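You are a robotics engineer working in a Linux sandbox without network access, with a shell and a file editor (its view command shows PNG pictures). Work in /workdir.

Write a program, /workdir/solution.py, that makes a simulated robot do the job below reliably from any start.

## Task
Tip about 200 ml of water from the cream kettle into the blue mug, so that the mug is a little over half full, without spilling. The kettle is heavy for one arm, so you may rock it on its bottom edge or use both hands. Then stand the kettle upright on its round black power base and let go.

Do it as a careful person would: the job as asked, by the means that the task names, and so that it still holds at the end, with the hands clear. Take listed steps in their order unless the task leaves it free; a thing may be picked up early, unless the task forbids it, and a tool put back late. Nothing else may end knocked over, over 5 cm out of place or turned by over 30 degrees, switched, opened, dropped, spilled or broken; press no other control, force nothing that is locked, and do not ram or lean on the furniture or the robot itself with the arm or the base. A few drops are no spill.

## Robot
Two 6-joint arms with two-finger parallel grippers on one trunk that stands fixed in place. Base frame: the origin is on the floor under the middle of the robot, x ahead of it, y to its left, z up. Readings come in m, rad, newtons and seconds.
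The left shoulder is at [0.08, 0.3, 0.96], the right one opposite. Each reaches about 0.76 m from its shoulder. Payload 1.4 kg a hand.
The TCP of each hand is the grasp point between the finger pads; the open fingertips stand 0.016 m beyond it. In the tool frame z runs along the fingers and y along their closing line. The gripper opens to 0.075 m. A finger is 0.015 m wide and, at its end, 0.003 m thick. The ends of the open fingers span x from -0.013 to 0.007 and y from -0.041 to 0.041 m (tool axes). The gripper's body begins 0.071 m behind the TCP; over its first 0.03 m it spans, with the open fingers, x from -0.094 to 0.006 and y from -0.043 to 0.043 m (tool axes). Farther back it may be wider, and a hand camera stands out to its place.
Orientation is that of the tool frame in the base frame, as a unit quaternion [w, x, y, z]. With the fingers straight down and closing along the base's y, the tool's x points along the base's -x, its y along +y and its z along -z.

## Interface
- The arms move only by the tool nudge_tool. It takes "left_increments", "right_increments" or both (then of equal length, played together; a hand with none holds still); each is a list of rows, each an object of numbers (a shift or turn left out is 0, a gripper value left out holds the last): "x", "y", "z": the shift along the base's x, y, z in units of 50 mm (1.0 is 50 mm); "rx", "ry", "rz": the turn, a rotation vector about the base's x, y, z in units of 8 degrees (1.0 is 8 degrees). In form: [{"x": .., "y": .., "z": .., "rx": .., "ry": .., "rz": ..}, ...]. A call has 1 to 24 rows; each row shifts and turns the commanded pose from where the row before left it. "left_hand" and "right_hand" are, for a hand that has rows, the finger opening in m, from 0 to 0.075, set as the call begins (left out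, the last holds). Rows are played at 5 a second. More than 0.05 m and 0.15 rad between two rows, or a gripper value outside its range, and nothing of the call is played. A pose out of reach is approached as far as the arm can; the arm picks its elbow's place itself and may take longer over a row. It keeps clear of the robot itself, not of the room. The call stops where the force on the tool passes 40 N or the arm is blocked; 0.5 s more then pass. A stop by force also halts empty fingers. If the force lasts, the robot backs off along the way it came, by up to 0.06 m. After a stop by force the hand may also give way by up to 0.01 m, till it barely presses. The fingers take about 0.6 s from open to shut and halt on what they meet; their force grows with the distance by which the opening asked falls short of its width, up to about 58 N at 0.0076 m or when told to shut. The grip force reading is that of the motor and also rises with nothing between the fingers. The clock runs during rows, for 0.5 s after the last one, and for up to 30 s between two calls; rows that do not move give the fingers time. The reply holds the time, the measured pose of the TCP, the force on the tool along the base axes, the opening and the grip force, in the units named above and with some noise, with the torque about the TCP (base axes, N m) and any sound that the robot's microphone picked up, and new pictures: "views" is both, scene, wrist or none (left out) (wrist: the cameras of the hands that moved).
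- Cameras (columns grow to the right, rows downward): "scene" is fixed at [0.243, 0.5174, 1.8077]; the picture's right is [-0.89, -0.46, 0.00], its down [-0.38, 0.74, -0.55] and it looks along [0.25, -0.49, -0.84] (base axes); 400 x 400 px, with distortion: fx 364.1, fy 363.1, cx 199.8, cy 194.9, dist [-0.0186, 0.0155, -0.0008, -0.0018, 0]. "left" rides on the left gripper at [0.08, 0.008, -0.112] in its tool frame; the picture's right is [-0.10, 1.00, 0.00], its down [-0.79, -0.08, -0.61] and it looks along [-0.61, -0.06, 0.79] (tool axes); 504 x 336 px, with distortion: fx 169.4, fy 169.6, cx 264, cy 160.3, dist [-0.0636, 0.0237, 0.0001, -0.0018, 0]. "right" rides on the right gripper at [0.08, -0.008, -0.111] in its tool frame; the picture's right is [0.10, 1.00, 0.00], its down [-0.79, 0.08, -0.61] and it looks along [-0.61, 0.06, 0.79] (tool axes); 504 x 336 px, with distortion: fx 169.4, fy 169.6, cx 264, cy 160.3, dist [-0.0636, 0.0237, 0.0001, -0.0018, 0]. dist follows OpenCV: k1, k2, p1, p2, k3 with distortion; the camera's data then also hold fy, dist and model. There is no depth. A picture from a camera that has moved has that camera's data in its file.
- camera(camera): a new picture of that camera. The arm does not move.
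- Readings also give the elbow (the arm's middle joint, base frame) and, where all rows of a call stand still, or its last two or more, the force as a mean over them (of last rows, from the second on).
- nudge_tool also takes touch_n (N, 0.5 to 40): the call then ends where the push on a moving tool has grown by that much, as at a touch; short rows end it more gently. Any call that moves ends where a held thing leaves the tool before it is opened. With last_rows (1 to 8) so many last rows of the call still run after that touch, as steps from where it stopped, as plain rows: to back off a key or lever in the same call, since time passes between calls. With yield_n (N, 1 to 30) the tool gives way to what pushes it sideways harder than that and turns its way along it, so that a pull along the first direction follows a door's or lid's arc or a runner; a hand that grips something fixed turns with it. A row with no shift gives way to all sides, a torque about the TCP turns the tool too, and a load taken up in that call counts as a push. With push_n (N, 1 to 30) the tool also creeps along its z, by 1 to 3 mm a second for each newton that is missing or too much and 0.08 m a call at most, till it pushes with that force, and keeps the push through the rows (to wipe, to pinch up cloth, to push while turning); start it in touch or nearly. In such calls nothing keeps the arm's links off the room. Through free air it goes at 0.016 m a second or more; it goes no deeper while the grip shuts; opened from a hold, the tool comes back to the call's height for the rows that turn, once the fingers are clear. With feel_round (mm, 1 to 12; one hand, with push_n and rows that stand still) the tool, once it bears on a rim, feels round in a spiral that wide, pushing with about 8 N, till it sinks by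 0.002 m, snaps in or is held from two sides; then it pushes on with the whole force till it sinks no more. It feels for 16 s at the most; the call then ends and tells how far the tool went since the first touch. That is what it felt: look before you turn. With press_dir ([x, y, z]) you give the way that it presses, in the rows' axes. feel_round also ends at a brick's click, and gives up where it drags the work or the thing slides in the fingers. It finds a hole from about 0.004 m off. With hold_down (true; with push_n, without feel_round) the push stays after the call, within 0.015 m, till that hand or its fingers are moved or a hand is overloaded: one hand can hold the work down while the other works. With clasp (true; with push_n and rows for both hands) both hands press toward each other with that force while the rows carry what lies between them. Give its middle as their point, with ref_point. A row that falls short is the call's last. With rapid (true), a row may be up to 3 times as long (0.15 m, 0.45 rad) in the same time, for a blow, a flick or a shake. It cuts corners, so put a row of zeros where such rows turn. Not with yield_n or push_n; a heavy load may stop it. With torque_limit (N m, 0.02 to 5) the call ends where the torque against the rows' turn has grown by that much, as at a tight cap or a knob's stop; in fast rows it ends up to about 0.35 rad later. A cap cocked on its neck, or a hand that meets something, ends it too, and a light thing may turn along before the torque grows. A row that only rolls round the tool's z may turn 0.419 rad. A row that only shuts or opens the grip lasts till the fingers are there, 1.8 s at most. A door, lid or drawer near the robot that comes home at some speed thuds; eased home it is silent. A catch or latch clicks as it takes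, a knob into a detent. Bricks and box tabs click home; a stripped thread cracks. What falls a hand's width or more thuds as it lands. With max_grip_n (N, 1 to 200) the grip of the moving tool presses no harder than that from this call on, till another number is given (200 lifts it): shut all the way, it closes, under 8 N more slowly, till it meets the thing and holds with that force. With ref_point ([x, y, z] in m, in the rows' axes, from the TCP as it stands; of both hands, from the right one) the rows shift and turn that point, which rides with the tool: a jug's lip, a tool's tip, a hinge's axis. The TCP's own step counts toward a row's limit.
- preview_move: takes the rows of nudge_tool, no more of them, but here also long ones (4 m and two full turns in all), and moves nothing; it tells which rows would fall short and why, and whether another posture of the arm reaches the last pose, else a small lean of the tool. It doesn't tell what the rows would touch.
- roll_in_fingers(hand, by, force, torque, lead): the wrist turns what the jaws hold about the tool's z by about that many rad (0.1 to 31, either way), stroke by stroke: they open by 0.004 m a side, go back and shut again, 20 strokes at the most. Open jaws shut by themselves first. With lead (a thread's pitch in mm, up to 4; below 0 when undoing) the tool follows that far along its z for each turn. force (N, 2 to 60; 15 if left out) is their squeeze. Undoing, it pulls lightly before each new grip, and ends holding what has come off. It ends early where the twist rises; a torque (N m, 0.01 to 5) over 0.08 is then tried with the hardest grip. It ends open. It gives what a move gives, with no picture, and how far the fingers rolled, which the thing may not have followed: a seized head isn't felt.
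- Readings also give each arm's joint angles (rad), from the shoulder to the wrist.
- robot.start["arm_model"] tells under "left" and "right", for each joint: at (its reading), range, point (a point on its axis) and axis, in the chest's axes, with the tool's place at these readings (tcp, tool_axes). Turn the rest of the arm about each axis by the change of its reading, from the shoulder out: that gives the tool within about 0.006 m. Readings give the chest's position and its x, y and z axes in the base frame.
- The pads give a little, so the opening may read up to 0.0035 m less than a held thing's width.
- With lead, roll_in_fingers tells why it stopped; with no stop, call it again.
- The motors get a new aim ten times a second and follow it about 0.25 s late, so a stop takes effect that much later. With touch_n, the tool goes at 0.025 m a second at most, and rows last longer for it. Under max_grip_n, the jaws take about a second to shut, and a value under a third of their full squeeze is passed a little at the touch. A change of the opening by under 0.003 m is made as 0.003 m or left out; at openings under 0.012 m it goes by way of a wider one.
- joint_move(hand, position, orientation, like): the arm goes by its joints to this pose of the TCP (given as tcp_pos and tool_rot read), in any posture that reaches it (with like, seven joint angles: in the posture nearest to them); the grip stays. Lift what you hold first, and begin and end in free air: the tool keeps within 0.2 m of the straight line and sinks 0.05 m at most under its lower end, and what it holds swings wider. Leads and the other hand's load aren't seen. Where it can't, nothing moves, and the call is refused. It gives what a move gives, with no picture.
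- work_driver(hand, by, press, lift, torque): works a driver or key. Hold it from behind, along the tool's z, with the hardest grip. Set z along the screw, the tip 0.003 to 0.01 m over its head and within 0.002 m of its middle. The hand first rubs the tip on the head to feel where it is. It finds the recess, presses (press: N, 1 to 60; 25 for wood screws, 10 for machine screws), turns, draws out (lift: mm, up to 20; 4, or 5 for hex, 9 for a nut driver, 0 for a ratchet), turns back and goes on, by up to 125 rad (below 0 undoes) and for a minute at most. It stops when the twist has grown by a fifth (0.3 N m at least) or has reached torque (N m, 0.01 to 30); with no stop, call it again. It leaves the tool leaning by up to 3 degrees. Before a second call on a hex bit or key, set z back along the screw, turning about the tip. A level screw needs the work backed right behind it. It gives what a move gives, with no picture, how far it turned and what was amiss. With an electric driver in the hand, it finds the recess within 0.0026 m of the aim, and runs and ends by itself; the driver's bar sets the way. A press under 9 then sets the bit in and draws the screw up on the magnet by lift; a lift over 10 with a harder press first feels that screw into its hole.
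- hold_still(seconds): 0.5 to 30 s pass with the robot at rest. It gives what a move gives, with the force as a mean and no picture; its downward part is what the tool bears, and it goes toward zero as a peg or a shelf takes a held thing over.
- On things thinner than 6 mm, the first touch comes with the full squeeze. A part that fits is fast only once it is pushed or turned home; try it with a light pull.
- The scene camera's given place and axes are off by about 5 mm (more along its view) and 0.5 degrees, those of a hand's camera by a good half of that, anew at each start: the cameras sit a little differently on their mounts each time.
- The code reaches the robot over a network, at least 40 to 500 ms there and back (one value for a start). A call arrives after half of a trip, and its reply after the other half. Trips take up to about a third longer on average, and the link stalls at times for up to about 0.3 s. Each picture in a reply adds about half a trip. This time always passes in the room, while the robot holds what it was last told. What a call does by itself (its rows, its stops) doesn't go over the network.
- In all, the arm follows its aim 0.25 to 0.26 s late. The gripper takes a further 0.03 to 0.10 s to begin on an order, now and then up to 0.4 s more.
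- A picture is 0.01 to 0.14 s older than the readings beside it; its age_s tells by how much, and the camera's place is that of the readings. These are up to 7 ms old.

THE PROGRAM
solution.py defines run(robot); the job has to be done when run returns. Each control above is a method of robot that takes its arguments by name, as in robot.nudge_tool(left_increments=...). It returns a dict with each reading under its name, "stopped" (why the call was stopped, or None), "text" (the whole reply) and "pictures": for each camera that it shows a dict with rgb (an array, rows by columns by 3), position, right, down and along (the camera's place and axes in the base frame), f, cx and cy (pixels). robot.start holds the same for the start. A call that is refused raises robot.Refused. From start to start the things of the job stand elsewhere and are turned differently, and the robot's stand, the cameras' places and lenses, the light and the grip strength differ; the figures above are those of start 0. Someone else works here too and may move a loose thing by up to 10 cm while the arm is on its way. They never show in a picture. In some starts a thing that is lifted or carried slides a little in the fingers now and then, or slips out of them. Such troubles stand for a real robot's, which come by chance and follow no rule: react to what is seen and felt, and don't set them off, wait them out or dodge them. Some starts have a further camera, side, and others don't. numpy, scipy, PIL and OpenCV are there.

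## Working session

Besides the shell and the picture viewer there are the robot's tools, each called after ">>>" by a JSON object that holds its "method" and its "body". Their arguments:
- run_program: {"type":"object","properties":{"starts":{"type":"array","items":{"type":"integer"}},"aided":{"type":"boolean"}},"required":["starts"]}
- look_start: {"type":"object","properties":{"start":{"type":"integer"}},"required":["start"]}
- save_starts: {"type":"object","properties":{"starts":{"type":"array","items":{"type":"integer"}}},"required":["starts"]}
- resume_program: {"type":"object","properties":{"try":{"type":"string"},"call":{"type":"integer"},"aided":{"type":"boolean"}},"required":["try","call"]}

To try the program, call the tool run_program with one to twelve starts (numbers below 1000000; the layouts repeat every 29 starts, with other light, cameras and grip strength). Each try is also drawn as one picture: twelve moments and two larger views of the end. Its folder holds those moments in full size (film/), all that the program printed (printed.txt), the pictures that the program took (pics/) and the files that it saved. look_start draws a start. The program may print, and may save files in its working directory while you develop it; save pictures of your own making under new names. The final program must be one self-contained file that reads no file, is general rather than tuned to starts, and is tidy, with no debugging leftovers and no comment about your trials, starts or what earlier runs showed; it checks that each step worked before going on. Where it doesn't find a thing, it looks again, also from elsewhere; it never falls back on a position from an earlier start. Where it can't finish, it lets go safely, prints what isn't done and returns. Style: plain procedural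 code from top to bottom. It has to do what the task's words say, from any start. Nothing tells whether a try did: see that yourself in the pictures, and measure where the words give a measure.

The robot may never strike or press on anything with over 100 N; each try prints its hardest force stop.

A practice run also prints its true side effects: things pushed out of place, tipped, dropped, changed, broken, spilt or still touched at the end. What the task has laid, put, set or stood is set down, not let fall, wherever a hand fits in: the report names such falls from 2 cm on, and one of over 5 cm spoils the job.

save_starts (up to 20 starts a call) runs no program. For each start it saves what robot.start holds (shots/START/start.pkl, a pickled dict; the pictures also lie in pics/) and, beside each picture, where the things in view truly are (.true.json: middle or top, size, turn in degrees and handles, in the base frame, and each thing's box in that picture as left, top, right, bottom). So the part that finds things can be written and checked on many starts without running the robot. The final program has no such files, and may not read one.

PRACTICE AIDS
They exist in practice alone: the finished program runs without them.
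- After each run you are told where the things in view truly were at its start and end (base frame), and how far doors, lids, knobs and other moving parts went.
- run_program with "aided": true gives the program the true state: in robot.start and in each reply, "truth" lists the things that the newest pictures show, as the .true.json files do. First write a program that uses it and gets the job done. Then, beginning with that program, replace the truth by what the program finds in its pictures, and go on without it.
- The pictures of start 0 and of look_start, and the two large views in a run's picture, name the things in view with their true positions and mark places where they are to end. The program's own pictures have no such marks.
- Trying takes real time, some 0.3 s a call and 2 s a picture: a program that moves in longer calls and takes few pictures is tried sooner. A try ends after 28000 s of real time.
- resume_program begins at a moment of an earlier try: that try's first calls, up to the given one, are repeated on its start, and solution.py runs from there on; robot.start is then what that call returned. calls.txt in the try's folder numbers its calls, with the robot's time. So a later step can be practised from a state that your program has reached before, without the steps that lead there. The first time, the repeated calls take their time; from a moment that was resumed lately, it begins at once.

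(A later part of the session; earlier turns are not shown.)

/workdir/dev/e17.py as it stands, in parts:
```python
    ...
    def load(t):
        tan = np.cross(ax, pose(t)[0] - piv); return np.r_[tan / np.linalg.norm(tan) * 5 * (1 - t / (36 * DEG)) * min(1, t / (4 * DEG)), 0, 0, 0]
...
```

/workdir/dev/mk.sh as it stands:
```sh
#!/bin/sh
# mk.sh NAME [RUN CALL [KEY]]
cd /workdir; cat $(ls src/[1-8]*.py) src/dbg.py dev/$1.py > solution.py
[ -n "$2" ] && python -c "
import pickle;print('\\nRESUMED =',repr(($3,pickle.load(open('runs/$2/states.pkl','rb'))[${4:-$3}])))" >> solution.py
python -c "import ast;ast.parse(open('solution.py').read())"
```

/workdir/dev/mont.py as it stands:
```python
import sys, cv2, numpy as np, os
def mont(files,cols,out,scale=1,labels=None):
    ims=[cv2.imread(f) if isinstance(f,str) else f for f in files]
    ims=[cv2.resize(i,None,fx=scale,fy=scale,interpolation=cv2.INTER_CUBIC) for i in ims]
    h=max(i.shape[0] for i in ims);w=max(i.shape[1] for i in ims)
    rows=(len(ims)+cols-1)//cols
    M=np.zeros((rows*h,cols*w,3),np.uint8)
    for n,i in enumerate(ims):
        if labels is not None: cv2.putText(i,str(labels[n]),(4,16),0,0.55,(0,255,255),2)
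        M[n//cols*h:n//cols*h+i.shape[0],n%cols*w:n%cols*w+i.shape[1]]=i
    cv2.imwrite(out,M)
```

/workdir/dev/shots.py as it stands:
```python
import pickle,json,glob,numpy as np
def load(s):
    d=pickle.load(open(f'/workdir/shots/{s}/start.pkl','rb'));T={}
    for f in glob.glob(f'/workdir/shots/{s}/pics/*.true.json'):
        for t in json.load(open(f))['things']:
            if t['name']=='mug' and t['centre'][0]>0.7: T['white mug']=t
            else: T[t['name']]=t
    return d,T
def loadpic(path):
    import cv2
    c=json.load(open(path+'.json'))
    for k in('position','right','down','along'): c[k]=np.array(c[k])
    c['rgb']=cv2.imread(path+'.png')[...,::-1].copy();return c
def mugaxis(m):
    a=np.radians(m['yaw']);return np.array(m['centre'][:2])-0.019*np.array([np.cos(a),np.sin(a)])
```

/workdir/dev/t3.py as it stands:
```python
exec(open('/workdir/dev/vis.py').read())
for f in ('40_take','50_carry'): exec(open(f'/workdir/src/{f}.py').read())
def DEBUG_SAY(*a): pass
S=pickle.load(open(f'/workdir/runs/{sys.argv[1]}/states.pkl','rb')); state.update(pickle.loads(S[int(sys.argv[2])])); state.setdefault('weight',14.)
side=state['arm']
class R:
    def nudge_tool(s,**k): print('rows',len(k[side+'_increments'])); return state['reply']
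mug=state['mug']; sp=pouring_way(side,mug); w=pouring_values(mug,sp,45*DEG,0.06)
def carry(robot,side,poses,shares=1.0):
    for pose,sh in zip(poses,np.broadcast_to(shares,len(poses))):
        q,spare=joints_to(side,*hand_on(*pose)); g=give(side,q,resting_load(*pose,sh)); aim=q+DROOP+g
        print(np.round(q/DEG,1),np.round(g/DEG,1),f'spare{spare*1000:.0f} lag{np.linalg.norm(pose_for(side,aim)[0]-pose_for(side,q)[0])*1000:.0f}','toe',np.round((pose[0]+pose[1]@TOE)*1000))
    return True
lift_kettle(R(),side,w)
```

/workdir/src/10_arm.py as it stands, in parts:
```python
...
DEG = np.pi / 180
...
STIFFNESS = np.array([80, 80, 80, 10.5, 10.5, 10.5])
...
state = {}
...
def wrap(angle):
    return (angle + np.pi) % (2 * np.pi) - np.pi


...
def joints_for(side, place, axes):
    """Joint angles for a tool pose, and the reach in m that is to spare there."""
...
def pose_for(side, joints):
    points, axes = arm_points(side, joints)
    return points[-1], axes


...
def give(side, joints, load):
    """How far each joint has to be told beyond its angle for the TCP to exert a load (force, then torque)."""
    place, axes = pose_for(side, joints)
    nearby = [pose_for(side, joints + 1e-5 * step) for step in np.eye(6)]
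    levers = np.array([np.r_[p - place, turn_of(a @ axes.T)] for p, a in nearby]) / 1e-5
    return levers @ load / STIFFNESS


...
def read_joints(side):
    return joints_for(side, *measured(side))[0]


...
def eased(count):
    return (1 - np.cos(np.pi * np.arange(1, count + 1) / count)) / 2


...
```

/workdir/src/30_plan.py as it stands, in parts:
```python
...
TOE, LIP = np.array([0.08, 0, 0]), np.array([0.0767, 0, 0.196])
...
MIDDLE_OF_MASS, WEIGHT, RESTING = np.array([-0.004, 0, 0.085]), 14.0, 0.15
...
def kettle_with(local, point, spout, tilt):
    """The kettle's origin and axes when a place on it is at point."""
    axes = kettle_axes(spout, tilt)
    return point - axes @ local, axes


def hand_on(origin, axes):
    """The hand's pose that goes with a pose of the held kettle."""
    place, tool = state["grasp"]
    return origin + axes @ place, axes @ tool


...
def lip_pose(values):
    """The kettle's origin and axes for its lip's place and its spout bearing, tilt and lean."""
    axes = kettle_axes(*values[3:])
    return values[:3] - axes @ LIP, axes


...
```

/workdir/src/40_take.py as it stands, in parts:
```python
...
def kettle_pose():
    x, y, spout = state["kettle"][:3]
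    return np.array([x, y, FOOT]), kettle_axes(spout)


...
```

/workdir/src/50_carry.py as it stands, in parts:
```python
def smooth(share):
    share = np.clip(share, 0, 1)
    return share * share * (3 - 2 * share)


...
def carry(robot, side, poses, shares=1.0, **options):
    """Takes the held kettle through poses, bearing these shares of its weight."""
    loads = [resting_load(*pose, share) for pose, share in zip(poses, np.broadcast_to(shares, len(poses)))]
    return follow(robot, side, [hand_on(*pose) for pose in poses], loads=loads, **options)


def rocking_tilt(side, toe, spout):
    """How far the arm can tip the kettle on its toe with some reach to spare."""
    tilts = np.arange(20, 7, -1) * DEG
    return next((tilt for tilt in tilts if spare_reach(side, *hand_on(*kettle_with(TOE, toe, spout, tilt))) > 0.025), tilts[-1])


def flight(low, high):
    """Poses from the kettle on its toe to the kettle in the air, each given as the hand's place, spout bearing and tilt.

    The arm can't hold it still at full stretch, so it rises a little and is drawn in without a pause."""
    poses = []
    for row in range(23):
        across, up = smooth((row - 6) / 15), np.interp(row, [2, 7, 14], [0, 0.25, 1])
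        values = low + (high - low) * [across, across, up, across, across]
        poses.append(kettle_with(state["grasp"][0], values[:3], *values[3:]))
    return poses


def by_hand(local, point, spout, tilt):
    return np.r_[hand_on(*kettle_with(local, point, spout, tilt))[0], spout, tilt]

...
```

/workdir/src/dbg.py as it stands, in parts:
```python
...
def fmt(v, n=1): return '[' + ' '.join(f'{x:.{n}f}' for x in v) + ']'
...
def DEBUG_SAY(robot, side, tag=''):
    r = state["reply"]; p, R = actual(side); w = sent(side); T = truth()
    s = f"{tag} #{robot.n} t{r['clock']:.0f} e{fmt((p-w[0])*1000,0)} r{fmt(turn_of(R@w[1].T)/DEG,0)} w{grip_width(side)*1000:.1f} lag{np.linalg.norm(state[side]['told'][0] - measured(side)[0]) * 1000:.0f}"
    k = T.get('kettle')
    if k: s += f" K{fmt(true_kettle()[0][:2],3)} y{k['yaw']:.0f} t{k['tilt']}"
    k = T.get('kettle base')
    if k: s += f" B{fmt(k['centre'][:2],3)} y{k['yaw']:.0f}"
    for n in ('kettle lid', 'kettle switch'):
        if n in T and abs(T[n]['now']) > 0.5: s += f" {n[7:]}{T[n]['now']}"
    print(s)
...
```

>>> {"method": "resume_program", "body": {"try": "043_start10", "call": 74, "aided": true}}

```text
start 10: the program ran to its end; ended at 183 s after 4 calls; force stops 1, the hardest at 40 N; side effects: kettle is still touched; picture: runs/045_start10/film.png
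truly, at the start (base frame, m): kettle middle [0.76, -0.013, 0.974], turned -90.0 degrees; mug middle [0.448, 0.079, 0.907], turned -61.0 degrees; kettle base middle [0.76, 0.018, 0.871], turned -90.0 degrees; bench tuner power key middle [0.564, -0.296, 0.882], slid to -0.0 (shut 0.0, open 0.002); bench tuner middle [0.56, -0.25, 0.87], turned -90.0 degrees; ukulele g string middle [0.428, -0.328, 0.929], slid to -0.0 (shut 0.0, open 0.003); ukulele c string middle [0.417, -0.328, 0.929], slid to -0.0 (shut 0.0, open 0.003); ukulele e string middle [0.405, -0.327, 0.929], slid to -0.0 (shut 0.0, open 0.003); ukulele a string middle [0.394, -0.327, 0.929], slid to -0.0 (shut 0.0, open 0.003); ukulele middle [0.41, -0.341, 0.894], turned 178.0 degrees; metronome tempo knob middle [0.622, -0.26, 0.896], turned to 135.0 degrees (shut 0.0, open 270.0); metronome run knob middle [0.622, -0.2, 0.896], turned to 0.0 degrees (shut 0.0, open 90.0); metronome rod middle [0.641, -0.23, 0.99], turned to -0.0 degrees (shut -30.0, open 30.0); metronome middle [0.678, -0.23, 0.965], turned -90.0 degrees; parts scale tare key middle [0.64, -0.455, 0.884], slid to -0.0 (shut 0.0, open 0.002); foam windscreen middle [0.54, -0.53, 0.889]
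truly, at the end (base frame, m): kettle middle [0.745, 0.01, 0.997], turned -136.0 degrees; mug middle [0.448, 0.079, 0.907], turned -61.0 degrees; kettle base middle [0.761, 0.018, 0.871], turned -90.0 degrees; kettle lid middle [0.789, 0.037, 1.088], turned to -0.0 degrees (shut 0.0, open 82.0); kettle switch middle [0.645, 0.058, 0.939], turned to -0.0 degrees (shut 0.0, open 14.0); metronome rod middle [0.641, -0.231, 0.99], turned to 0.5 degrees (shut -30.0, open 30.0); metronome middle [0.678, -0.23, 0.965], turned -90.0 degrees; metronome run knob middle [0.622, -0.2, 0.896], turned to 0.0 degrees (shut 0.0, open 90.0); ukulele a peg middle [0.362, -0.527, 0.898], turned to 0.0 degrees (shut -180.0, open 180.0); ukulele a string middle [0.394, -0.327, 0.929], slid to -0.0 (shut 0.0, open 0.003); ukulele e string middle [0.405, -0.327, 0.929], slid to -0.0 (shut 0.0, open 0.003); ukulele e peg middle [0.36, -0.563, 0.898], turned to 0.0 degrees (shut -180.0, open 180.0); cleaning sponge middle [0.56, 0.08, 0.875]; ukulele c string middle [0.417, -0.328, 0.929], slid to -0.0 (shut 0.0, open 0.003); ukulele g string middle [0.428, -0.328, 0.929], slid to -0.0 (shut 0.0, open 0.003); metronome tempo knob middle [0.622, -0.26, 0.896], turned to 135.0 degrees (shut 0.0, open 270.0)
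truly, parts that move: bench tuner power key slides from 0 (shut) to 2 (open) mm: -0 at the start, -0 to -0 on the way, -0 at the end; ukulele g string slides from 0 (shut) to 3 (open) mm: -0 at the start, -0 to -0 on the way, -0 at the end; ukulele c string slides from 0 (shut) to 3 (open) mm: -0 at the start, -0 to -0 on the way, -0 at the end; ukulele e string slides from 0 (shut) to 3 (open) mm: -0 at the start, -0 to -0 on the way, -0 at the end; ukulele a string slides from 0 (shut) to 3 (open) mm: -0 at the start, -0 to -0 on the way, -0 at the end; metronome tempo knob turns from 0 (shut) to 270 (open) degrees: 135 at the start, 135 to 135 on the way, 135 at the end; metronome run knob turns from 0 (shut) to 90 (open) degrees: 0 at the start, 0 to 0 on the way, 0 at the end; metronome rod turns from -30 (shut) to 30 (open) degrees: -0 at the start, -0 to 0.5 on the way, 0.5 at the end
start #76 t170 e[2 1 1] r[-2 1 1] w25.1 lag7 K[0.758 0.012] y-137 t0 B[0.760 0.017] y-90
    true [42.6 -0.2 0.0] true-held [-4 3 -1][0.5 0.4 -0.4] toe [-4 1 -1]
rocked 13 #77 t173 e[2 3 -9] r[1 0 1] w24.2 lag68 K[0.779 0.030] y-137 t10 B[0.761 0.018] y-90
The left arm was stopped: stopped in row 10 (left hand): the force on the tool passed its limit at 40 N (the reading
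```

```bash
cd /workdir && python -c "
import pickle
for r in ('044','045'):
  S=pickle.load(open(f'runs/{r}_start10/states.pkl','rb'))
  for k in (77,78): print(pickle.loads(S[k])['reply']['text'][:1300].split('right_tcp')[0],'\n')
"; ls runs/045_start10/film
```

```text
clock: 173.0
left_tcp_pos: [0.7028, -0.0394, 1.0469]
left_tool_rot: [0.636, 0.153, 0.674, -0.345]
left_force: [-11.2, 2.5, -6.0]
left_moment: [-0.24, -0.05, 0.02]
left_grip_width: 0.0242
left_gripper_force: 53.2
left_joint angles: [0.396, 1.007, 0.0, 0.895, -0.38, 1.248, 0.288]
left_elbow: [0.2838, 0.206, 1.1009]
 

clock: 175.8
left_tcp_pos: [0.6915, -0.0407, 1.0569]
left_tool_rot: [0.594, 0.162, 0.705, -0.352]
left_force: [-14.3, 4.7, -4.6]
left_moment: [0.12, -0.05, 0.17]
left_grip_width: 0.023
left_gripper_force: 53.7
left_joint angles: [0.394, 0.981, 0.0, 0.819, -0.18, 1.203, 0.291]
left_elbow: [0.281, 0.2079, 1.1069]
 

clock: 173.1
left_tcp_pos: [0.7026, -0.0385, 1.0469]
left_tool_rot: [0.635, 0.154, 0.674, -0.346]
left_force: [-10.5, 2.6, -5.6]
left_moment: [-0.22, -0.1, -0.04]
left_grip_width: 0.0242
left_gripper_force: 53.0
left_joint angles: [0.394, 1.005, 0.0, 0.897, -0.38, 1.241, 0.288]
left_elbow: [0.284, 0.207, 1.1009]
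 

clock: 182.6
left_tcp_pos: [0.6943, -0.0394, 1.0566]
left_tool_rot: [0.593, 0.159, 0.709, -0.346]
left_force: [-12.7, 4.1, -3.7]
left_moment: [0.26, -0.05, 0.26]
left_grip_width: 0.023
left_gripper_force: 53.1
left_joint angles: [0.396, 0.995, 0.0, 0.78, -0.145, 1.218, 0.286]
left_elbow: [0.2829, 0.2069, 1.1041]
 

00_170s.png
01_170s.png
02_170s.png
03_170s.png
04_170s.png
05_170s.png
06_183s.png
07_183s.png
08_183s.png
09_183s.png
10_183s.png
11_183s.png
```

View /workdir/runs/045_start10/film.png

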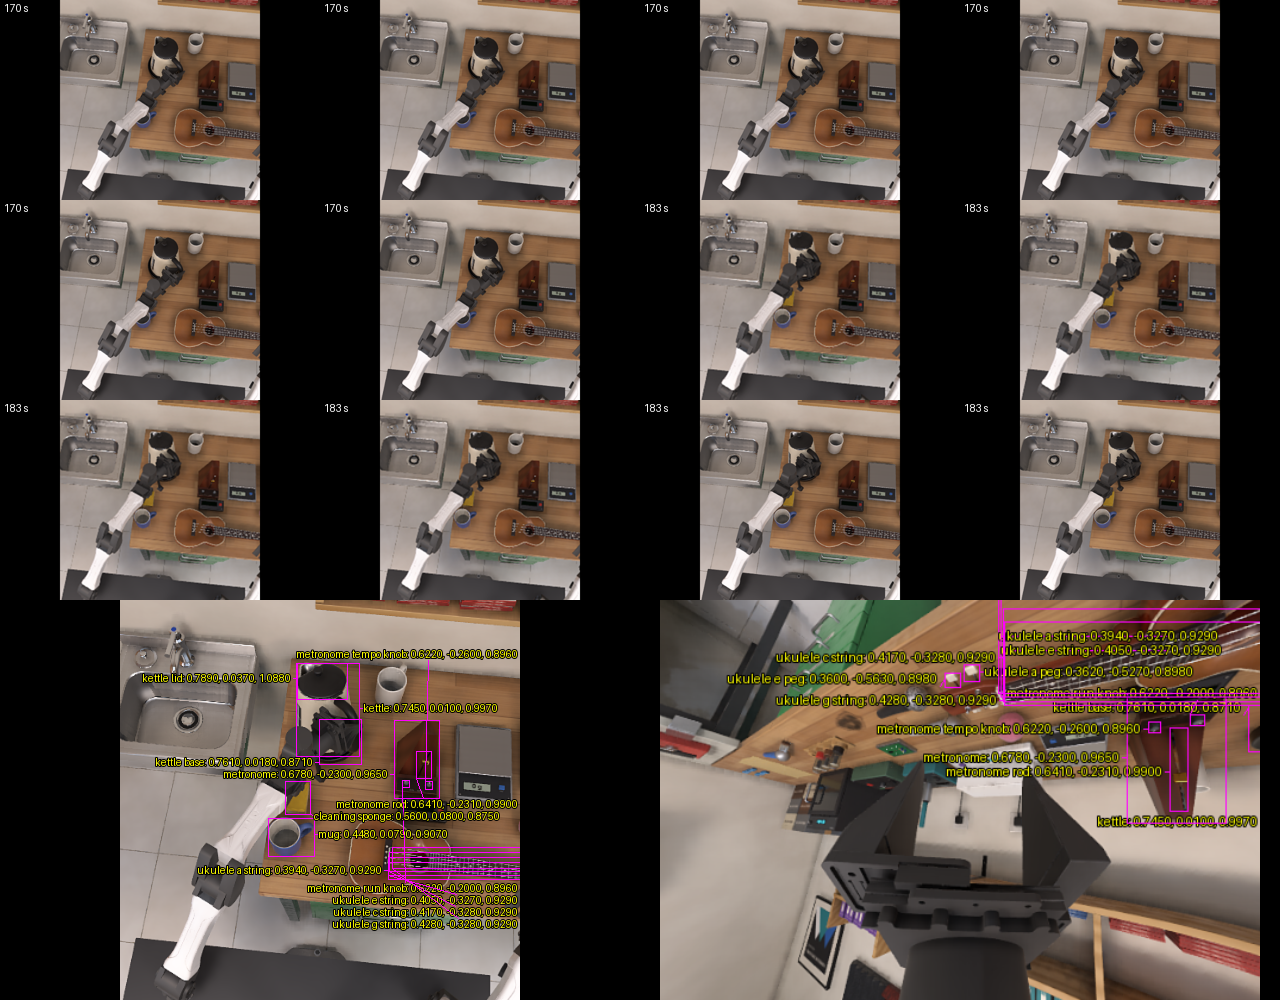

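```bash
cd /workdir && python - <<'EOF'
s=open('src/50_carry.py').read()
a=s.index('def rocking_tilt')
s=s[:a]+'''def flight(side, toe, spout, tilt, waiting):
    """Poses from the kettle on its toe to the kettle waiting in the air. They rise first and never stretch the arm further."""
    low = joints_for(side, *hand_on(*kettle_with(TOE, toe, spout, tilt)))[0]
    high = joints_for(side, *hand_on(*lip_pose(waiting)))[0]
    raised = low + np.array([0, -3, 0, 3, 0, 0]) * DEG
    path = np.vstack([low, np.linspace(raised, high, 16)])
    shares = np.r_[0, smooth(np.linspace(0, 1, 16))]
    return [kettle_with(state["grasp"][0], pose_for(side, joints)[0], spout + wrap(waiting[3] - spout) * share, tilt + (waiting[4] - tilt) * share)
            for joints, share in zip(path, shares)]


def lift_kettle(robot, side, waiting):
    """Rocks the kettle onto its toe and carries it to wait above the mug, without a pause while the arm is stretched."""
    origin, axes = kettle_pose()
    toe, spout = origin + axes @ TOE, state["kettle"][2]
    shares = np.r_[eased(7), 1]
    if not carry(robot, side, [kettle_with(TOE, toe, spout, 7 * DEG * share) for share in shares], RESTING * shares):
        return False
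    DEBUG_SAY(robot, side, "rocked")
    poses = flight(side, toe, spout, 7 * DEG, waiting)
    return carry(robot, side, poses, touch_n=40)
'''
open('src/50_carry.py','w').write(s)
s=open('src/dbg.py').read()
s=s.replace("    k = T.get('kettle')\n","    s += f\" F{fmt(r[side + '_force'], 0)}\"\n    k = T.get('kettle')\n")
open('src/dbg.py','w').write(s)
EOF
python dev/t3.py 044_start10 76 | tail -19; sh dev/mk.sh e27 043_start10 74
```

```text
[-26.8  55.1  65.4 -35.9 -16.4  -4.8] [ 0.1 -0.2 -0.1 -0.5  0.2  0.1] spare50 lag6 toe [821.  64. 876.]
[-26.5  55.1  64.6 -34.9 -16.6  -5.8] [ 0.4 -0.7 -0.5 -1.8  0.8  0.3] spare49 lag21 toe [821.  64. 876.]
[-26.1  55.1  63.3 -33.5 -16.8  -7.2] [ 0.9 -1.4 -1.  -3.9  1.7  0.7] spare46 lag45 toe [821.  64. 876.]
[-25.6  55.2  61.8 -31.9 -17.2  -8.7] [ 1.3 -2.2 -1.6 -6.   2.4  1.3] spare43 lag69 toe [821.  64. 876.]
[-25.2  55.3  60.3 -30.4 -17.5 -10.1] [ 1.2 -2.3 -1.7 -6.3  2.3  1.4] spare41 lag72 toe [821.  64. 876.]
[-24.9  55.5  59.3 -29.3 -17.7 -11.1] [ 1.2 -2.3 -1.7 -6.5  2.2  1.6] spare39 lag73 toe [821.  64. 876.]
[-24.7  55.5  58.9 -29.  -17.8 -11.4] [ 1.2 -2.4 -1.7 -6.6  2.2  1.6] spare38 lag74 toe [821.  64. 876.]
[-24.7  55.5  58.9 -29.  -17.8 -11.4] [ 1.2 -2.4 -1.7 -6.6  2.2  1.6] spare38 lag74 toe [821.  64. 876.]Traceback (most recent call last):
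  File "/workdir/dev/t3.py", line 14, in <module>
    lift_kettle(R(),side,w)
    ~~~~~~~~~~~^^^^^^^^^^^^
  File "<string>", line 43, in lift_kettle
TypeError: carry() got an unexpected keyword argument 'touch_n'
```

```bash
cd /workdir && python - <<'EOF'
s=open('src/50_carry.py').read()
s=s.replace("path = np.vstack([low, np.linspace(raised, high, 16)])","path = np.vstack([[low] * 4, np.linspace(raised, high, 17)])")
s=s.replace("shares = np.r_[0, smooth(np.linspace(0, 1, 16))]","shares = np.r_[np.zeros(4), smooth(np.linspace(0, 1, 17))]")
s=s.replace("return carry(robot, side, poses, touch_n=40)","return carry(robot, side, poses, np.interp(np.arange(len(poses)), [-1, 3], [RESTING, 1]), touch_n=40)")
open('src/50_carry.py','w').write(s)
s=open('dev/t3.py').read()
s=s.replace("def carry(robot,side,poses,shares=1.0):","carry0=carry\ndef carry(robot,side,poses,shares=1.0,**k):\n    carry0(robot,side,poses,shares)")
open('dev/t3.py','w').write(s)
EOF
python dev/t3.py 044_start10 76 | tail -22; sh dev/mk.sh e27 043_start10 74
```

```text
rows 21
[-24.7  55.5  58.9 -29.  -17.8 -11.4] [  0.9  -3.6  -2.6 -10.1   1.6   3.1] spare38 lag109 toe [821.  64. 876.]
[-24.7  55.5  58.9 -29.  -17.8 -11.4] [  0.6  -4.9  -3.5 -13.7   1.    4.6] spare38 lag145 toe [821.  64. 876.]
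[-24.7  55.5  58.9 -29.  -17.8 -11.4] [  0.3  -6.1  -4.3 -17.2   0.4   6.1] spare38 lag182 toe [821.  64. 876.]
[-24.7  55.5  58.9 -29.  -17.8 -11.4] [  0.   -7.4  -5.2 -20.8  -0.2   7.6] spare38 lag218 toe [821.  64. 876.]
[-24.7  52.5  58.9 -26.  -17.8 -11.4] [  0.   -7.3  -5.2 -20.8  -0.2   7.6] spare38 lag217 toe [816.  67. 900.]
[-24.8  46.7  63.7 -25.  -18.1 -11.9] [  0.   -7.2  -5.2 -20.8  -0.2   7.5] spare47 lag214 toe [800.  71. 923.]
[-24.6  41.1  68.1 -23.6 -19.4 -13.1] [  0.   -7.   -5.2 -20.8  -0.2   7.4] spare55 lag209 toe [781.  72. 943.]
[-24.1  35.6  72.1 -22.  -21.6 -15.1] [  0.   -6.8  -5.2 -20.8  -0.1   7.1] spare64 lag203 toe [760.  71. 959.]
[-23.5  30.3  75.8 -20.  -24.6 -17.7] [ -0.   -6.6  -5.2 -20.7  -0.    6.7] spare72 lag195 toe [736.  69. 972.]
[-22.7  25.2  79.  -17.9 -28.1 -20.7] [ -0.   -6.3  -5.2 -20.4   0.1   6.2] spare80 lag186 toe [709.  65. 982.]
[-21.7  20.3  82.  -15.6 -32.1 -24. ] [ -0.   -6.1  -5.2 -20.    0.1   5.6] spare87 lag175 toe [679.  61. 990.]
[-20.7  15.6  84.8 -13.2 -36.4 -27.4] [ -0.   -5.8  -5.1 -19.4   0.2   5. ] spare94 lag162 toe [646.  57. 997.]
[-19.6  11.   87.4 -10.8 -41.  -30.9] [ -0.   -5.5  -5.  -18.5   0.2   4.4] spare101 lag148 toe [ 609.   54. 1002.]
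[-18.5   6.6  90.   -8.5 -45.5 -34.3] [  0.   -5.1  -4.8 -17.6   0.2   3.7] spare108 lag133 toe [ 570.   52. 1005.]
[-17.5   2.1  92.7  -6.1 -49.9 -37.4] [ -0.   -4.8  -4.7 -16.4   0.2   3. ] spare115 lag118 toe [ 529.   51. 1008.]
[-16.6  -2.5  95.6  -3.9 -54.  -40.2] [ -0.   -4.4  -4.5 -15.3   0.1   2.4] spare124 lag104 toe [ 487.   53. 1010.]
[-15.9  -7.2  98.7  -1.6 -57.7 -42.6] [  0.   -4.   -4.3 -14.2   0.    1.8] spare133 lag91 toe [ 446.   56. 1011.]
[-15.2 -12.3 102.1   0.6 -60.7 -44.5] [  0.   -3.6  -4.2 -13.2  -0.1   1.4] spare143 lag80 toe [ 405.   61. 1012.]
[-14.8 -17.7 105.7   2.9 -63.1 -45.9] [  0.   -3.3  -4.1 -12.4  -0.2   1. ] spare155 lag71 toe [ 367.   67. 1011.]
[-14.5 -23.5 109.6   5.3 -64.6 -46.8] [  0.   -2.9  -4.  -11.8  -0.3   0.7] spare168 lag64 toe [ 331.   74. 1008.]
[-14.4 -29.9 113.5   7.9 -65.1 -47.1] [ -0.   -2.6  -3.9 -11.7  -0.3   0.6] spare181 lag60 toe [ 299.   82. 1005.]
```

>>> {"method": "resume_program", "body": {"try": "043_start10", "call": 74, "aided": true}}

```text
start 10: the program ran to its end; ended at 182 s after 4 calls; force stops 0; side effects: kettle is still touched; picture: runs/046_start10/film.png
truly, at the start (base frame, m): kettle middle [0.76, -0.013, 0.974], turned -90.0 degrees; mug middle [0.448, 0.079, 0.907], turned -61.0 degrees; kettle base middle [0.76, 0.018, 0.871], turned -90.0 degrees; bench tuner power key middle [0.564, -0.296, 0.882], slid to -0.0 (shut 0.0, open 0.002); bench tuner middle [0.56, -0.25, 0.87], turned -90.0 degrees; ukulele g string middle [0.428, -0.328, 0.929], slid to -0.0 (shut 0.0, open 0.003); ukulele c string middle [0.417, -0.328, 0.929], slid to -0.0 (shut 0.0, open 0.003); ukulele e string middle [0.405, -0.327, 0.929], slid to -0.0 (shut 0.0, open 0.003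); ukulele a string middle [0.394, -0.327, 0.929], slid to -0.0 (shut 0.0, open 0.003); ukulele middle [0.41, -0.341, 0.894], turned 178.0 degrees; metronome tempo knob middle [0.622, -0.26, 0.896], turned to 135.0 degrees (shut 0.0, open 270.0); metronome run knob middle [0.622, -0.2, 0.896], turned to 0.0 degrees (shut 0.0, open 90.0); metronome rod middle [0.641, -0.23, 0.99], turned to -0.0 degrees (shut -30.0, open 30.0); metronome middle [0.678, -0.23, 0.965], turned -90.0 degrees; parts scale tare key middle [0.64, -0.455, 0.884], slid to -0.0 (shut 0.0, open 0.002); foam windscreen middle [0.54, -0.53, 0.889]
truly, at the end (base frame, m): kettle middle [0.744, 0.001, 0.982], turned -136.0 degrees; mug middle [0.448, 0.079, 0.907], turned -61.0 degrees; kettle base middle [0.76, 0.017, 0.871], turned -90.0 degrees; kettle lid middle [0.772, 0.023, 1.08], turned to -0.0 degrees (shut 0.0, open 82.0); kettle switch middle [0.654, 0.052, 0.911], turned to 0.0 degrees (shut 0.0, open 14.0); metronome rod middle [0.641, -0.231, 0.99], turned to 0.5 degrees (shut -30.0, open 30.0); metronome middle [0.678, -0.23, 0.965], turned -90.0 degrees; metronome run knob middle [0.622, -0.2, 0.896], turned to 0.0 degrees (shut 0.0, open 90.0); cleaning sponge middle [0.56, 0.08, 0.875]; ukulele a peg middle [0.362, -0.527, 0.898], turned to 0.0 degrees (shut -180.0, open 180.0); ukulele a string middle [0.394, -0.327, 0.929], slid to -0.0 (shut 0.0, open 0.003); metronome tempo knob middle [0.622, -0.26, 0.896], turned to 135.0 degrees (shut 0.0, open 270.0); ukulele e string middle [0.405, -0.327, 0.929], slid to -0.0 (shut 0.0, open 0.003); ukulele e peg middle [0.36, -0.563, 0.898], turned to 0.0 degrees (shut -180.0, open 180.0); ukulele c string middle [0.417, -0.328, 0.929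], slid to -0.0 (shut 0.0, open 0.003); ukulele g string middle [0.428, -0.328, 0.929], slid to -0.0 (shut 0.0, open 0.003)
truly, parts that move: bench tuner power key slides from 0 (shut) to 2 (open) mm: -0 at the start, -0 to -0 on the way, -0 at the end; ukulele g string slides from 0 (shut) to 3 (open) mm: -0 at the start, -0 to -0 on the way, -0 at the end; ukulele c string slides from 0 (shut) to 3 (open) mm: -0 at the start, -0 to -0 on the way, -0 at the end; ukulele e string slides from 0 (shut) to 3 (open) mm: -0 at the start, -0 to -0 on the way, -0 at the end; ukulele a string slides from 0 (shut) to 3 (open) mm: -0 at the start, -0 to -0 on the way, -0 at the end; metronome tempo knob turns from 0 (shut) to 270 (open) degrees: 135 at the start, 135 to 135 on the way, 135 at the end; metronome run knob turns from 0 (shut) to 90 (open) degrees: 0 at the start, 0 to 0 on the way, 0 at the end; metronome rod turns from -30 (shut) to 30 (open) degrees: -0 at the start, -0 to 0.5 on the way, 0.5 at the end
start #76 t170 e[2 1 1] r[-2 1 1] w25.1 lag7 F[-4 3 1] K[0.758 0.012] y-137 t0 B[0.760 0.017] y-90
    true [42.6 -0.2 0.0] true-held [-4 3 -1][0.5 0.4 -0.4] toe [-4 1 -1]
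rocked #77 t173 e[3 3 -9] r[1 1 1] w24.2 lag76 F[-6 1 -5] K[0.771 0.021] y-137 t4 B[0.760 0.017] y-90
The left arm was stopped: stopped in row 6 (left hand): the arm was blocked; the commanded pose is now the measured
```

```bash
cd /workdir && python - <<'EOF'
s=open('src/50_carry.py').read()
a=s.index('    raised = low'); b=s.index('def lift_kettle')
s=s[:a]+'''    poses = []
    for row in range(1, 24):
        share = smooth((row - 4) / 19)
        joints = low + (high - low) * share + (1 - share) * smooth((row - 2) / 5) * np.array([0, -3, 0, 3, 0, 0]) * DEG
        turned = np.array([wrap(waiting[3] - spout), waiting[4] - tilt]) * smooth(share)
        poses.append(kettle_with(state["grasp"][0], pose_for(side, joints)[0], *np.add([spout, tilt], turned)))
    return poses


'''+s[b:]
s=s.replace(", touch_n=40","")
open('src/50_carry.py','w').write(s)
EOF
python dev/t3.py 044_start10 76 | tail -24; sh dev/mk.sh e27 043_start10 74
```

```text
rows 24
[-24.7  55.5  58.9 -29.  -17.8 -11.4] [  0.9  -3.6  -2.6 -10.1   1.6   3.1] spare38 lag109 toe [821.  64. 876.]
[-24.7  55.5  58.9 -29.  -17.8 -11.4] [  0.6  -4.9  -3.5 -13.7   1.    4.6] spare38 lag145 toe [821.  64. 876.]
[-24.7  55.2  58.9 -28.6 -17.8 -11.4] [  0.3  -6.1  -4.3 -17.2   0.4   6.1] spare38 lag182 toe [821.  64. 879.]
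[-24.7  54.5  58.9 -27.9 -17.8 -11.4] [  0.   -7.4  -5.2 -20.8  -0.2   7.6] spare38 lag218 toe [819.  65. 885.]
[-24.8  52.8  59.5 -26.9 -17.8 -11.4] [  0.   -7.3  -5.2 -20.8  -0.2   7.6] spare39 lag217 toe [816.  66. 895.]
[-24.8  49.9  61.3 -25.8 -17.8 -11.5] [ -0.   -7.3  -5.2 -20.8  -0.2   7.6] spare42 lag216 toe [809.  69. 910.]
[-24.8  46.3  64.1 -24.9 -18.2 -11.9] [  0.   -7.2  -5.2 -20.8  -0.2   7.5] spare47 lag213 toe [798.  71. 925.]
[-24.6  42.1  67.4 -23.9 -19.2 -12.9] [  0.   -7.   -5.2 -20.8  -0.2   7.4] spare54 lag210 toe [784.  72. 940.]
[-24.3  37.   71.1 -22.4 -21.  -14.6] [  0.   -6.8  -5.2 -20.8  -0.1   7.1] spare62 lag205 toe [766.  72. 955.]
[-23.7  31.5  75.  -20.5 -23.9 -17.1] [ -0.   -6.6  -5.2 -20.7  -0.1   6.8] spare70 lag197 toe [742.  69. 969.]
[-22.7  25.6  78.8 -18.1 -27.8 -20.4] [  0.   -6.4  -5.2 -20.4   0.    6.2] spare79 lag187 toe [712.  65. 981.]
[-21.6  19.7  82.4 -15.3 -32.6 -24.4] [ -0.   -6.   -5.1 -19.9   0.1   5.6] spare88 lag174 toe [675.  60. 991.]
[-20.3  13.9  85.7 -12.4 -38.1 -28.7] [  0.   -5.7  -5.  -19.1   0.2   4.8] spare96 lag157 toe [632.  56. 999.]
[-18.9   8.2  89.   -9.3 -43.8 -33. ] [  0.   -5.2  -4.9 -17.9   0.2   3.9] spare105 lag139 toe [ 585.   52. 1004.]
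[-17.7   2.6  92.3  -6.4 -49.4 -37.1] [  0.   -4.8  -4.7 -16.6   0.2   3.1] spare115 lag120 toe [ 534.   51. 1008.]
[-16.6  -2.9  95.8  -3.7 -54.3 -40.5] [ -0.   -4.3  -4.5 -15.2   0.1   2.4] spare125 lag103 toe [ 484.   53. 1010.]
[-15.7  -8.3  99.4  -1.1 -58.4 -43.1] [  0.   -3.9  -4.3 -13.9   0.    1.7] spare135 lag88 toe [ 437.   57. 1012.]
[-15.1 -13.6 103.    1.2 -61.4 -45. ] [  0.   -3.5  -4.1 -12.9  -0.1   1.2] spare146 lag77 toe [ 395.   62. 1011.]
[-14.7 -18.6 106.4   3.3 -63.4 -46.1] [ -0.   -3.2  -4.  -12.3  -0.2   0.9] spare157 lag70 toe [ 360.   68. 1010.]
[-14.5 -23.1 109.3   5.2 -64.5 -46.7] [ -0.   -2.9  -4.  -11.9  -0.3   0.7] spare167 lag65 toe [ 333.   74. 1009.]
[-14.4 -26.7 111.6   6.6 -65.  -47. ] [ -0.   -2.7  -3.9 -11.7  -0.3   0.7] spare174 lag62 toe [ 314.   78. 1007.]
[-14.4 -29.1 113.    7.6 -65.1 -47.1] [  0.   -2.6  -3.9 -11.7  -0.3   0.7] spare179 lag60 toe [ 303.   81. 1005.]
[-14.4 -29.9 113.5   7.9 -65.1 -47.1] [ -0.   -2.6  -3.9 -11.7  -0.3   0.6] spare181 lag60 toe [ 299.   82. 1005.]
```

>>> {"method": "resume_program", "body": {"try": "043_start10", "call": 74, "aided": true}}

```text
start 10: the program ran to its end; ended at 175 s after 4 calls; force stops 1, the hardest at 40 N; side effects: kettle is still touched; picture: runs/047_start10/film.png
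truly, at the start (base frame, m): kettle middle [0.76, -0.013, 0.974], turned -90.0 degrees; mug middle [0.448, 0.079, 0.907], turned -61.0 degrees; kettle base middle [0.76, 0.018, 0.871], turned -90.0 degrees; bench tuner power key middle [0.564, -0.296, 0.882], slid to -0.0 (shut 0.0, open 0.002); bench tuner middle [0.56, -0.25, 0.87], turned -90.0 degrees; ukulele g string middle [0.428, -0.328, 0.929], slid to -0.0 (shut 0.0, open 0.003); ukulele c string middle [0.417, -0.328, 0.929], slid to -0.0 (shut 0.0, open 0.003); ukulele e string middle [0.405, -0.327, 0.929], slid to -0.0 (shut 0.0, open 0.003); ukulele a string middle [0.394, -0.327, 0.929], slid to -0.0 (shut 0.0, open 0.003); ukulele middle [0.41, -0.341, 0.894], turned 178.0 degrees; metronome tempo knob middle [0.622, -0.26, 0.896], turned to 135.0 degrees (shut 0.0, open 270.0); metronome run knob middle [0.622, -0.2, 0.896], turned to 0.0 degrees (shut 0.0, open 90.0); metronome rod middle [0.641, -0.23, 0.99], turned to -0.0 degrees (shut -30.0, open 30.0); metronome middle [0.678, -0.23, 0.965], turned -90.0 degrees; parts scale tare key middle [0.64, -0.455, 0.884], slid to -0.0 (shut 0.0, open 0.002); foam windscreen middle [0.54, -0.53, 0.889]
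truly, at the end (base frame, m): kettle middle [0.746, 0.003, 0.98], turned -136.0 degrees; mug middle [0.448, 0.079, 0.907], turned -61.0 degrees; kettle base middle [0.76, 0.018, 0.872], turned -91.0 degrees; kettle lid middle [0.772, 0.025, 1.079], turned to -0.0 degrees (shut 0.0, open 82.0); kettle switch middle [0.659, 0.054, 0.906], turned to 0.0 degrees (shut 0.0, open 14.0); metronome rod middle [0.641, -0.231, 0.99], turned to 0.5 degrees (shut -30.0, open 30.0); metronome middle [0.678, -0.23, 0.965], turned -90.0 degrees; metronome run knob middle [0.622, -0.2, 0.896], turned to 0.0 degrees (shut 0.0, open 90.0); cleaning sponge middle [0.56, 0.08, 0.875]; ukulele a peg middle [0.362, -0.527, 0.898], turned to 0.0 degrees (shut -180.0, open 180.0); ukulele a string middle [0.394, -0.327, 0.929], slid to -0.0 (shut 0.0, open 0.003); metronome tempo knob middle [0.622, -0.26, 0.896], turned to 135.0 degrees (shut 0.0, open 270.0); ukulele e string middle [0.405, -0.327, 0.929], slid to -0.0 (shut 0.0, open 0.003); ukulele e peg middle [0.36, -0.563, 0.898], turned to 0.0 degrees (shut -180.0, open 180.0); ukulele c string middle [0.417, -0.328, 0.929], slid to -0.0 (shut 0.0, open 0.003); ukulele g string middle [0.428, -0.328, 0.929], slid to -0.0 (shut 0.0, open 0.003)
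truly, parts that move: bench tuner power key slides from 0 (shut) to 2 (open) mm: -0 at the start, -0 to -0 on the way, -0 at the end; ukulele g string slides from 0 (shut) to 3 (open) mm: -0 at the start, -0 to -0 on the way, -0 at the end; ukulele c string slides from 0 (shut) to 3 (open) mm: -0 at the start, -0 to -0 on the way, -0 at the end; ukulele e string slides from 0 (shut) to 3 (open) mm: -0 at the start, -0 to -0 on the way, -0 at the end; ukulele a string slides from 0 (shut) to 3 (open) mm: -0 at the start, -0 to -0 on the way, -0 at the end; metronome tempo knob turns from 0 (shut) to 270 (open) degrees: 135 at the start, 135 to 135 on the way, 135 at the end; metronome run knob turns from 0 (shut) to 90 (open) degrees: 0 at the start, 0 to 0 on the way, 0 at the end; metronome rod turns from -30 (shut) to 30 (open) degrees: -0 at the start, -0 to 0.5 on the way, 0.5 at the end
start #76 t170 e[2 1 1] r[-2 1 1] w25.1 lag7 F[-4 3 1] K[0.758 0.012] y-137 t0 B[0.760 0.017] y-90
    true [42.6 -0.2 0.0] true-held [-4 3 -1][0.5 0.4 -0.5] toe [-4 1 -1]
rocked #77 t173 e[3 5 -9] r[1 0 1] w24.2 lag76 F[-10 3 -5] K[0.771 0.023] y-137 t4 B[0.760 0.018] y-91
The left arm was stopped: stopped in row 8 (left hand): the force on the tool passed its limit at 40 N (the readings
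```

```bash
cd /workdir && python -c "
import pickle
for r in ('044','045','046','047'):
  S=pickle.load(open(f'runs/{r}_start10/states.pkl','rb'))
  x=pickle.loads(S[78])['reply']; print(x['stopped'], x.get('heard'), x['left_joint angles'], x['left_force'], x['left_grip_width'])
print(x.keys())
"; cat runs/036_start6/printed.txt; cat runs/035_start6/printed.txt; cat dev/lag3.py | head -30
```

```text
stopped in row 11 (left hand): the force on the tool passed its limit at 40 N (the readings are from after the stop); the commanded pose is now the measured one None [0.394, 0.981, 0.0, 0.819, -0.18, 1.203, 0.291] [-14.3, 4.7, -4.6] 0.023
stopped in row 10 (left hand): the force on the tool passed its limit at 40 N (the readings are from after the stop); the commanded pose is now the measured one None [0.396, 0.995, 0.0, 0.78, -0.145, 1.218, 0.286] [-12.7, 4.1, -3.7] 0.023
stopped in row 6 (left hand): the arm was blocked; the commanded pose is now the measured one None [0.431, 0.962, 0.0, 1.011, -0.408, 1.255, 0.159] [-11.3, 3.9, -2.2] 0.0228
stopped in row 8 (left hand): the force on the tool passed its limit at 40 N (the readings are from after the stop); the commanded pose is now the measured one None [0.428, 0.948, 0.0, 1.047, -0.435, 1.253, 0.154] [-10.8, 4.7, -2.6] 0.0232
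dict_keys(['stopped', 'text', 'clock', 'left_tcp_pos', 'left_tool_rot', 'left_force', 'left_moment', 'left_grip_width', 'left_gripper_force', 'left_joint angles', 'left_elbow', 'right_tcp_pos', 'right_tool_rot', 'right_force', 'right_moment', 'right_grip_width', 'right_gripper_force', 'right_joint angles', 'right_elbow', "left joints allow a turn about the tool's z of", 'chest position', 'chest axes', 'stops so far', 'stopped in row 8 (left hand)', 'truth'])
G [-0.117 -0.003  0.143] spout 13.815523015925036 0.08239491336474247
rocked #26 lag=38 e=[3 2 -4] dj=[0.1 2.2 0.7 -6.6 0.5 1.3] ang=[62.5 18.3 -3.6] w=22.0 true ang=[62.5 17.5 0.2] dlip=[-1 -2 -2] dtoe=[-10 6 -4]
hop #29 lag=65 e=[10 -0 -20] dj=[-1.8 -2.2 4.6 1.0 5.9 -3.1] ang=[17.8 51.5 -0.4] w=22.0 true ang=[15.7 49.0 -1.2] dlip=[18 -7 -1] dtoe=[22 -1 -8]
(np.float64(-0.2949966054176464), array([4.912, 0.843, 0.239, 0.737, 0.482, 2.351]))
watch #31 lag=66 e=[10 -0 -20] dj=[-1.9 -2.2 4.5 1.4 6.1 -2.9] ang=[17.9 51.5 -0.3] w=22.0 true ang=[15.7 48.9 -1.0] dlip=[18 -7 -1] dtoe=[23 -1 -7]
t55 #33 lag=69 e=[15 1 -23] dj=[-1.5 -1.4 4.4 1.7 6.7 -2.6] ang=[19.2 62.1 -0.1] w=22.0 true ang=[16.8 59.7 -1.8] dlip=[21 -9 -3] dtoe=[24 -4 -10]
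t63 #36 lag=59 e=[13 1 -16] dj=[-0.9 -1.4 4.1 0.1 6.3 -3.4] ang=[19.3 69.1 -0.9] w=22.0 true ang=[16.5 66.2 -3.6] dlip=[24 -10 -3] dtoe=[26 -5 -12]
[160, 0, 20] 0 moved [160 -1 2] lag 98 [-29 9 93] None
[5, 0, 3] 6 moved [13 0 -17] lag 119 [-37 8 112] None
[5, 0, 3] 6 moved [19 1 -93] lag 215 [-51 8 209] stopped in row 2 (left hand): the arm was blocked; the commanded pose is now the measured one
exec(open('/workdir/src/10_arm.py').read()+open('/workdir/src/20_see.py').read()+open('/workdir/dev/common.py').read())
for s in SHOULDER: state[s]={'error':np.zeros(6)}
ST={'A1':((0.772,0.161),-45),'A2':((0.772,0.091),-45),'B1':((0.76,0.118),-90),'B2':((0.76,0.018),-90),'B3':((0.81,0.118),-90),'B4':((0.76,0.068),-90),'B5':((0.76,-0.032),-90)}
def lag(side,P,W=15):
    p,R=held(*P);j,sp=joints_for(side,p,R);g=give(side,j,weight(*P,W));j2=j+g+DROOP+FRICTION*np.sign(g)
    return np.linalg.norm(pose_for(side,j2)[0]-p)*1000,spare_reach(side,p,R)*1000,j
if __name__=='__main__':
  for st,(c,a0) in ST.items():
    for side,sg in (('left',-1),('right',-1),('right',1)):
        if side=='right' and st[0]=='A':continue
        c0=np.r_[c,FOOT];h=bearing(c0-SHOULDER[side])
        for dr in (0,0.03):
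            c1=c0-dr*unit(h);s=f'{st} {side[0]}{sg:+d} d{dr} '
            for rel in (30,45,60,75,90):
                phi=h-sg*rel*DEG
                state['grasp']=(np.array([-0.1225,0,0.14]),hand(sg*83*DEG,-10*DEG))
                piv=c1+0.08*unit(phi)
                s0=lag(side,at(piv,TOE,phi,0))[1]
                r=[lag(side,at(piv+0.02*UP,TOE,phi,t*DEG)) for t in (10,30)]
                s+=f'| {rel}({wrap(phi+np.pi-a0*DEG)/DEG:4.0f}) s{s0:4.0f} '+' '.join(f'{x[1]:3.0f}/{x[0]:3.0f}' for x in r)
            print(s)
```

```bash
cd /workdir && cat > dev/fr.py <<'EOF'
exec(open('/workdir/dev/vis.py').read())
np.set_printoptions(precision=2,suppress=True,linewidth=170)
for run in sys.argv[1:]:
    S=pickle.load(open(f'/workdir/runs/{run}/states.pkl','rb')); last=None
    for k in sorted(S):
        st=pickle.loads(S[k]); state.update(st); r=st['reply']; side='left'
        q=read_joints(side)
        if last is not None and np.abs(q-last).max()<0.01: continue
        F=np.r_[r['left_force'],r['left_moment']]
        tau=give(side,q,F)*STIFFNESS
        qt=joints_for(side,*st[side]['told'])[0]
        if last is not None: print(k,np.round(q/DEG).astype(int),'dq',np.round((q-last)/DEG).astype(int),'tau',-tau,'e*k',(qt-q)*STIFFNESS,F[:3])
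        last=q
EOF
python dev/fr.py 043_start10 | tail -24
```

```text
30 [-25  38  42  38   8  -6] dq [ -4  22 -23 -17  11  -6] tau [-0.34 -1.37 -2.09 -1.83 -0.11 -0.1 ] e*k [-0.36  1.12 -1.02 -0.03  0.08 -0.07] [-5.8  3.2 -4.1]
33 [-24  40  72 -28   9   1] dq [  1   2  30 -66   1   8] tau [0.65 1.76 1.3  0.6  0.17 0.05] e*k [ 0.42  1.17  0.71 -0.18  0.02  0.04] [-0.3 -0.9  2.8]
36 [-23  57  44 -18   7   2] dq [  1  17 -27  10  -2   0] tau [ 0.39  0.44 -0.68 -0.44 -0.09 -0.03] e*k [ 0.4   1.34 -1.05  0.1  -0.03 -0.06] [-9.4  3.1 -1.4]
37 [-23  63  35 -15   7   2] dq [  0   7 -10   3   0   0] tau [ 0.28  0.01 -0.67 -0.47 -0.13 -0.04] e*k [ 0.32  1.88 -2.52  0.27 -0.01 -0.05] [-8.7  2.9 -1.7]
38 [-23  64  34 -15   7   2] dq [ 0  0 -1  1  0  0] tau [-0.29  0.4   0.35  0.12 -0.09 -0.11] e*k [-0.02  1.39 -1.43  0.14 -0.08 -0.05] [ 1.8 -0.4  1.1]
39 [-18  66  29 -12 -13  -1] dq [  5   2  -5   2 -20  -3] tau [-0.05 -0.44 -0.43 -0.3  -0.18 -0.07] e*k [ 0.16  1.95 -2.45  0.19 -0.52 -0.11] [-1.7  0.3 -0.8]
42 [-18  55  48 -20 -13  -1] dq [  0 -11  19  -7  -1   0] tau [ 0.52 -0.65  0.59  0.38 -0.21 -0.01] e*k [ 0.41 -1.58  0.51 -0.14 -0.05 -0.06] [ 8.6 -4.1  0.9]
43 [-16  32  87 -36 -15  -2] dq [  2 -22  38 -16  -2   0] tau [-0.17 -1.32  0.09 -0.14 -0.25 -0.07] e*k [ 0.44 -1.53  0.87 -0.13 -0.04 -0.08] [ 5.6 -1.8 -0.7]
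44 [-22  15  65  55  -3   0] dq [ -6 -17 -22  91  12   2] tau [-0.22 -0.54 -0.38 -0.07 -0.08 -0.07] e*k [-0.03 -0.69 -1.26  0.18  0.01  0.01] [ 0.5  0.4 -1.2]
48 [-25  40  38  40   8  -6] dq [ -4  24 -27 -15  11  -6] tau [-0.52 -0.29 -0.64 -0.67 -0.14 -0.07] e*k [-0.29  0.56  0.51 -0.12  0.08 -0.07] [-2.1  1.9 -1.2]
51 [-24  41  70 -27   9   2] dq [  1   1  32 -67   1   8] tau [0.48 1.51 1.16 0.52 0.13 0.07] e*k [ 0.55  0.92  0.84 -0.14 -0.02 -0.03] [ 0.1 -0.8  2.5]
54 [-23  59  41 -17   7   2] dq [  1  18 -29  11  -2   0] tau [-0.27  0.74 -0.49 -0.38 -0.28 -0.04] e*k [ 0.39  1.11 -0.95  0.15 -0.04 -0.07] [-10.3   4.4  -1.3]
55 [-23  67  27 -11   7   2] dq [  0   8 -14   5   0   0] tau [ 1.06  0.42 -0.16 -0.28  0.08  0.01] e*k [ 0.42  1.49 -1.41  0.19 -0.05 -0.08] [-7.6  1.4 -0.8]
56 [-23  68  25 -10   7   2] dq [ 0  1 -1  1  0  0] tau [ 0.18  0.75  0.48  0.21 -0.01  0.01] e*k [-0.02  0.39  0.61  0.04 -0.05 -0.01] [-0.1 -0.3  1.1]
57 [-18  69  24 -10 -13  -1] dq [  4   1  -1   0 -20  -3] tau [ 0.05  0.36  0.22  0.05 -0.21  0.03] e*k [ 0.17  2.46 -3.49  0.31 -0.52 -0.13] [ 0.4 -0.6  0.8]
59 [-18  69  25 -11 -13  -1] dq [ 0  0  1 -1  0  0] tau [-0.29  0.73  0.53  0.29 -0.13 -0.1 ] e*k [ 0.08  1.49 -1.99  0.17 -0.04 -0.06] [ 1.1 -0.1  1.2]
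60 [-18  56  47 -20 -13  -1] dq [  0 -13  22  -8   0   0] tau [-0.16 -1.04  0.72  0.44 -0.47 -0.13] e*k [ 0.46 -1.4   0.17 -0.06 -0.09 -0.04] [13.1 -4.8  1.4]
61 [-16  33  87 -37 -14  -1] dq [  2 -23  40 -17  -2   0] tau [ 0.16 -0.64  0.59  0.12 -0.19 -0.07] e*k [ 0.55 -1.09 -0.18 -0.01 -0.11 -0.09] [ 5.3 -2.3  0.3]
62 [-21  15  64  55  -3   1] dq [ -5 -17 -23  92  11   2] tau [-0.22 -0.16  1.06  1.27 -0.05 -0.01] e*k [-0.23 -0.76 -0.59  0.16  0.03 -0.02] [ 5.  -1.5  1.4]
66 [-27  29  60  31  -8   3] dq [ -5  14  -4 -24  -5   2] tau [-0.09  0.76  0.12 -0.27  0.01  0.01] e*k [-0.21  1.11 -0.56  0.   -0.06  0.02] [-1.9  1.2  1. ]
69 [-25  36  90 -40 -20  -2] dq [  2   6  30 -71 -12  -4] tau [0.72 1.51 1.23 0.57 0.14 0.07] e*k [ 0.39  1.19  0.43 -0.06 -0.06 -0.05] [ 0.  -1.3  2.6]
70 [-25  44  87 -46 -20  -1] dq [ 0  8 -3 -6  0  0] tau [ 0.1   0.84 -0.34  0.08  0.27  0.05] e*k [-0.41  1.07 -0.85 -0.1   0.09 -0.04] [-4.7  2.6  0.9]
72 [-27  55  66 -36 -18  -2] dq [ -2  11 -21  10   2   0] tau [ 0.44  0.62 -0.58 -0.07  0.42  0.1 ] e*k [-0.41  0.96 -0.66  0.13  0.1   0.01] [-6.8  3.4  0.2]
73 [-27  55  66 -36 -17  -4] dq [ 0  0  0  0  1 -2] tau [-0.33  0.89  0.03  0.17 -0.02  0.53] e*k [-0.34  1.   -0.69  0.08 -0.15  0.42] [-3.7  2.6  0.8]
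```

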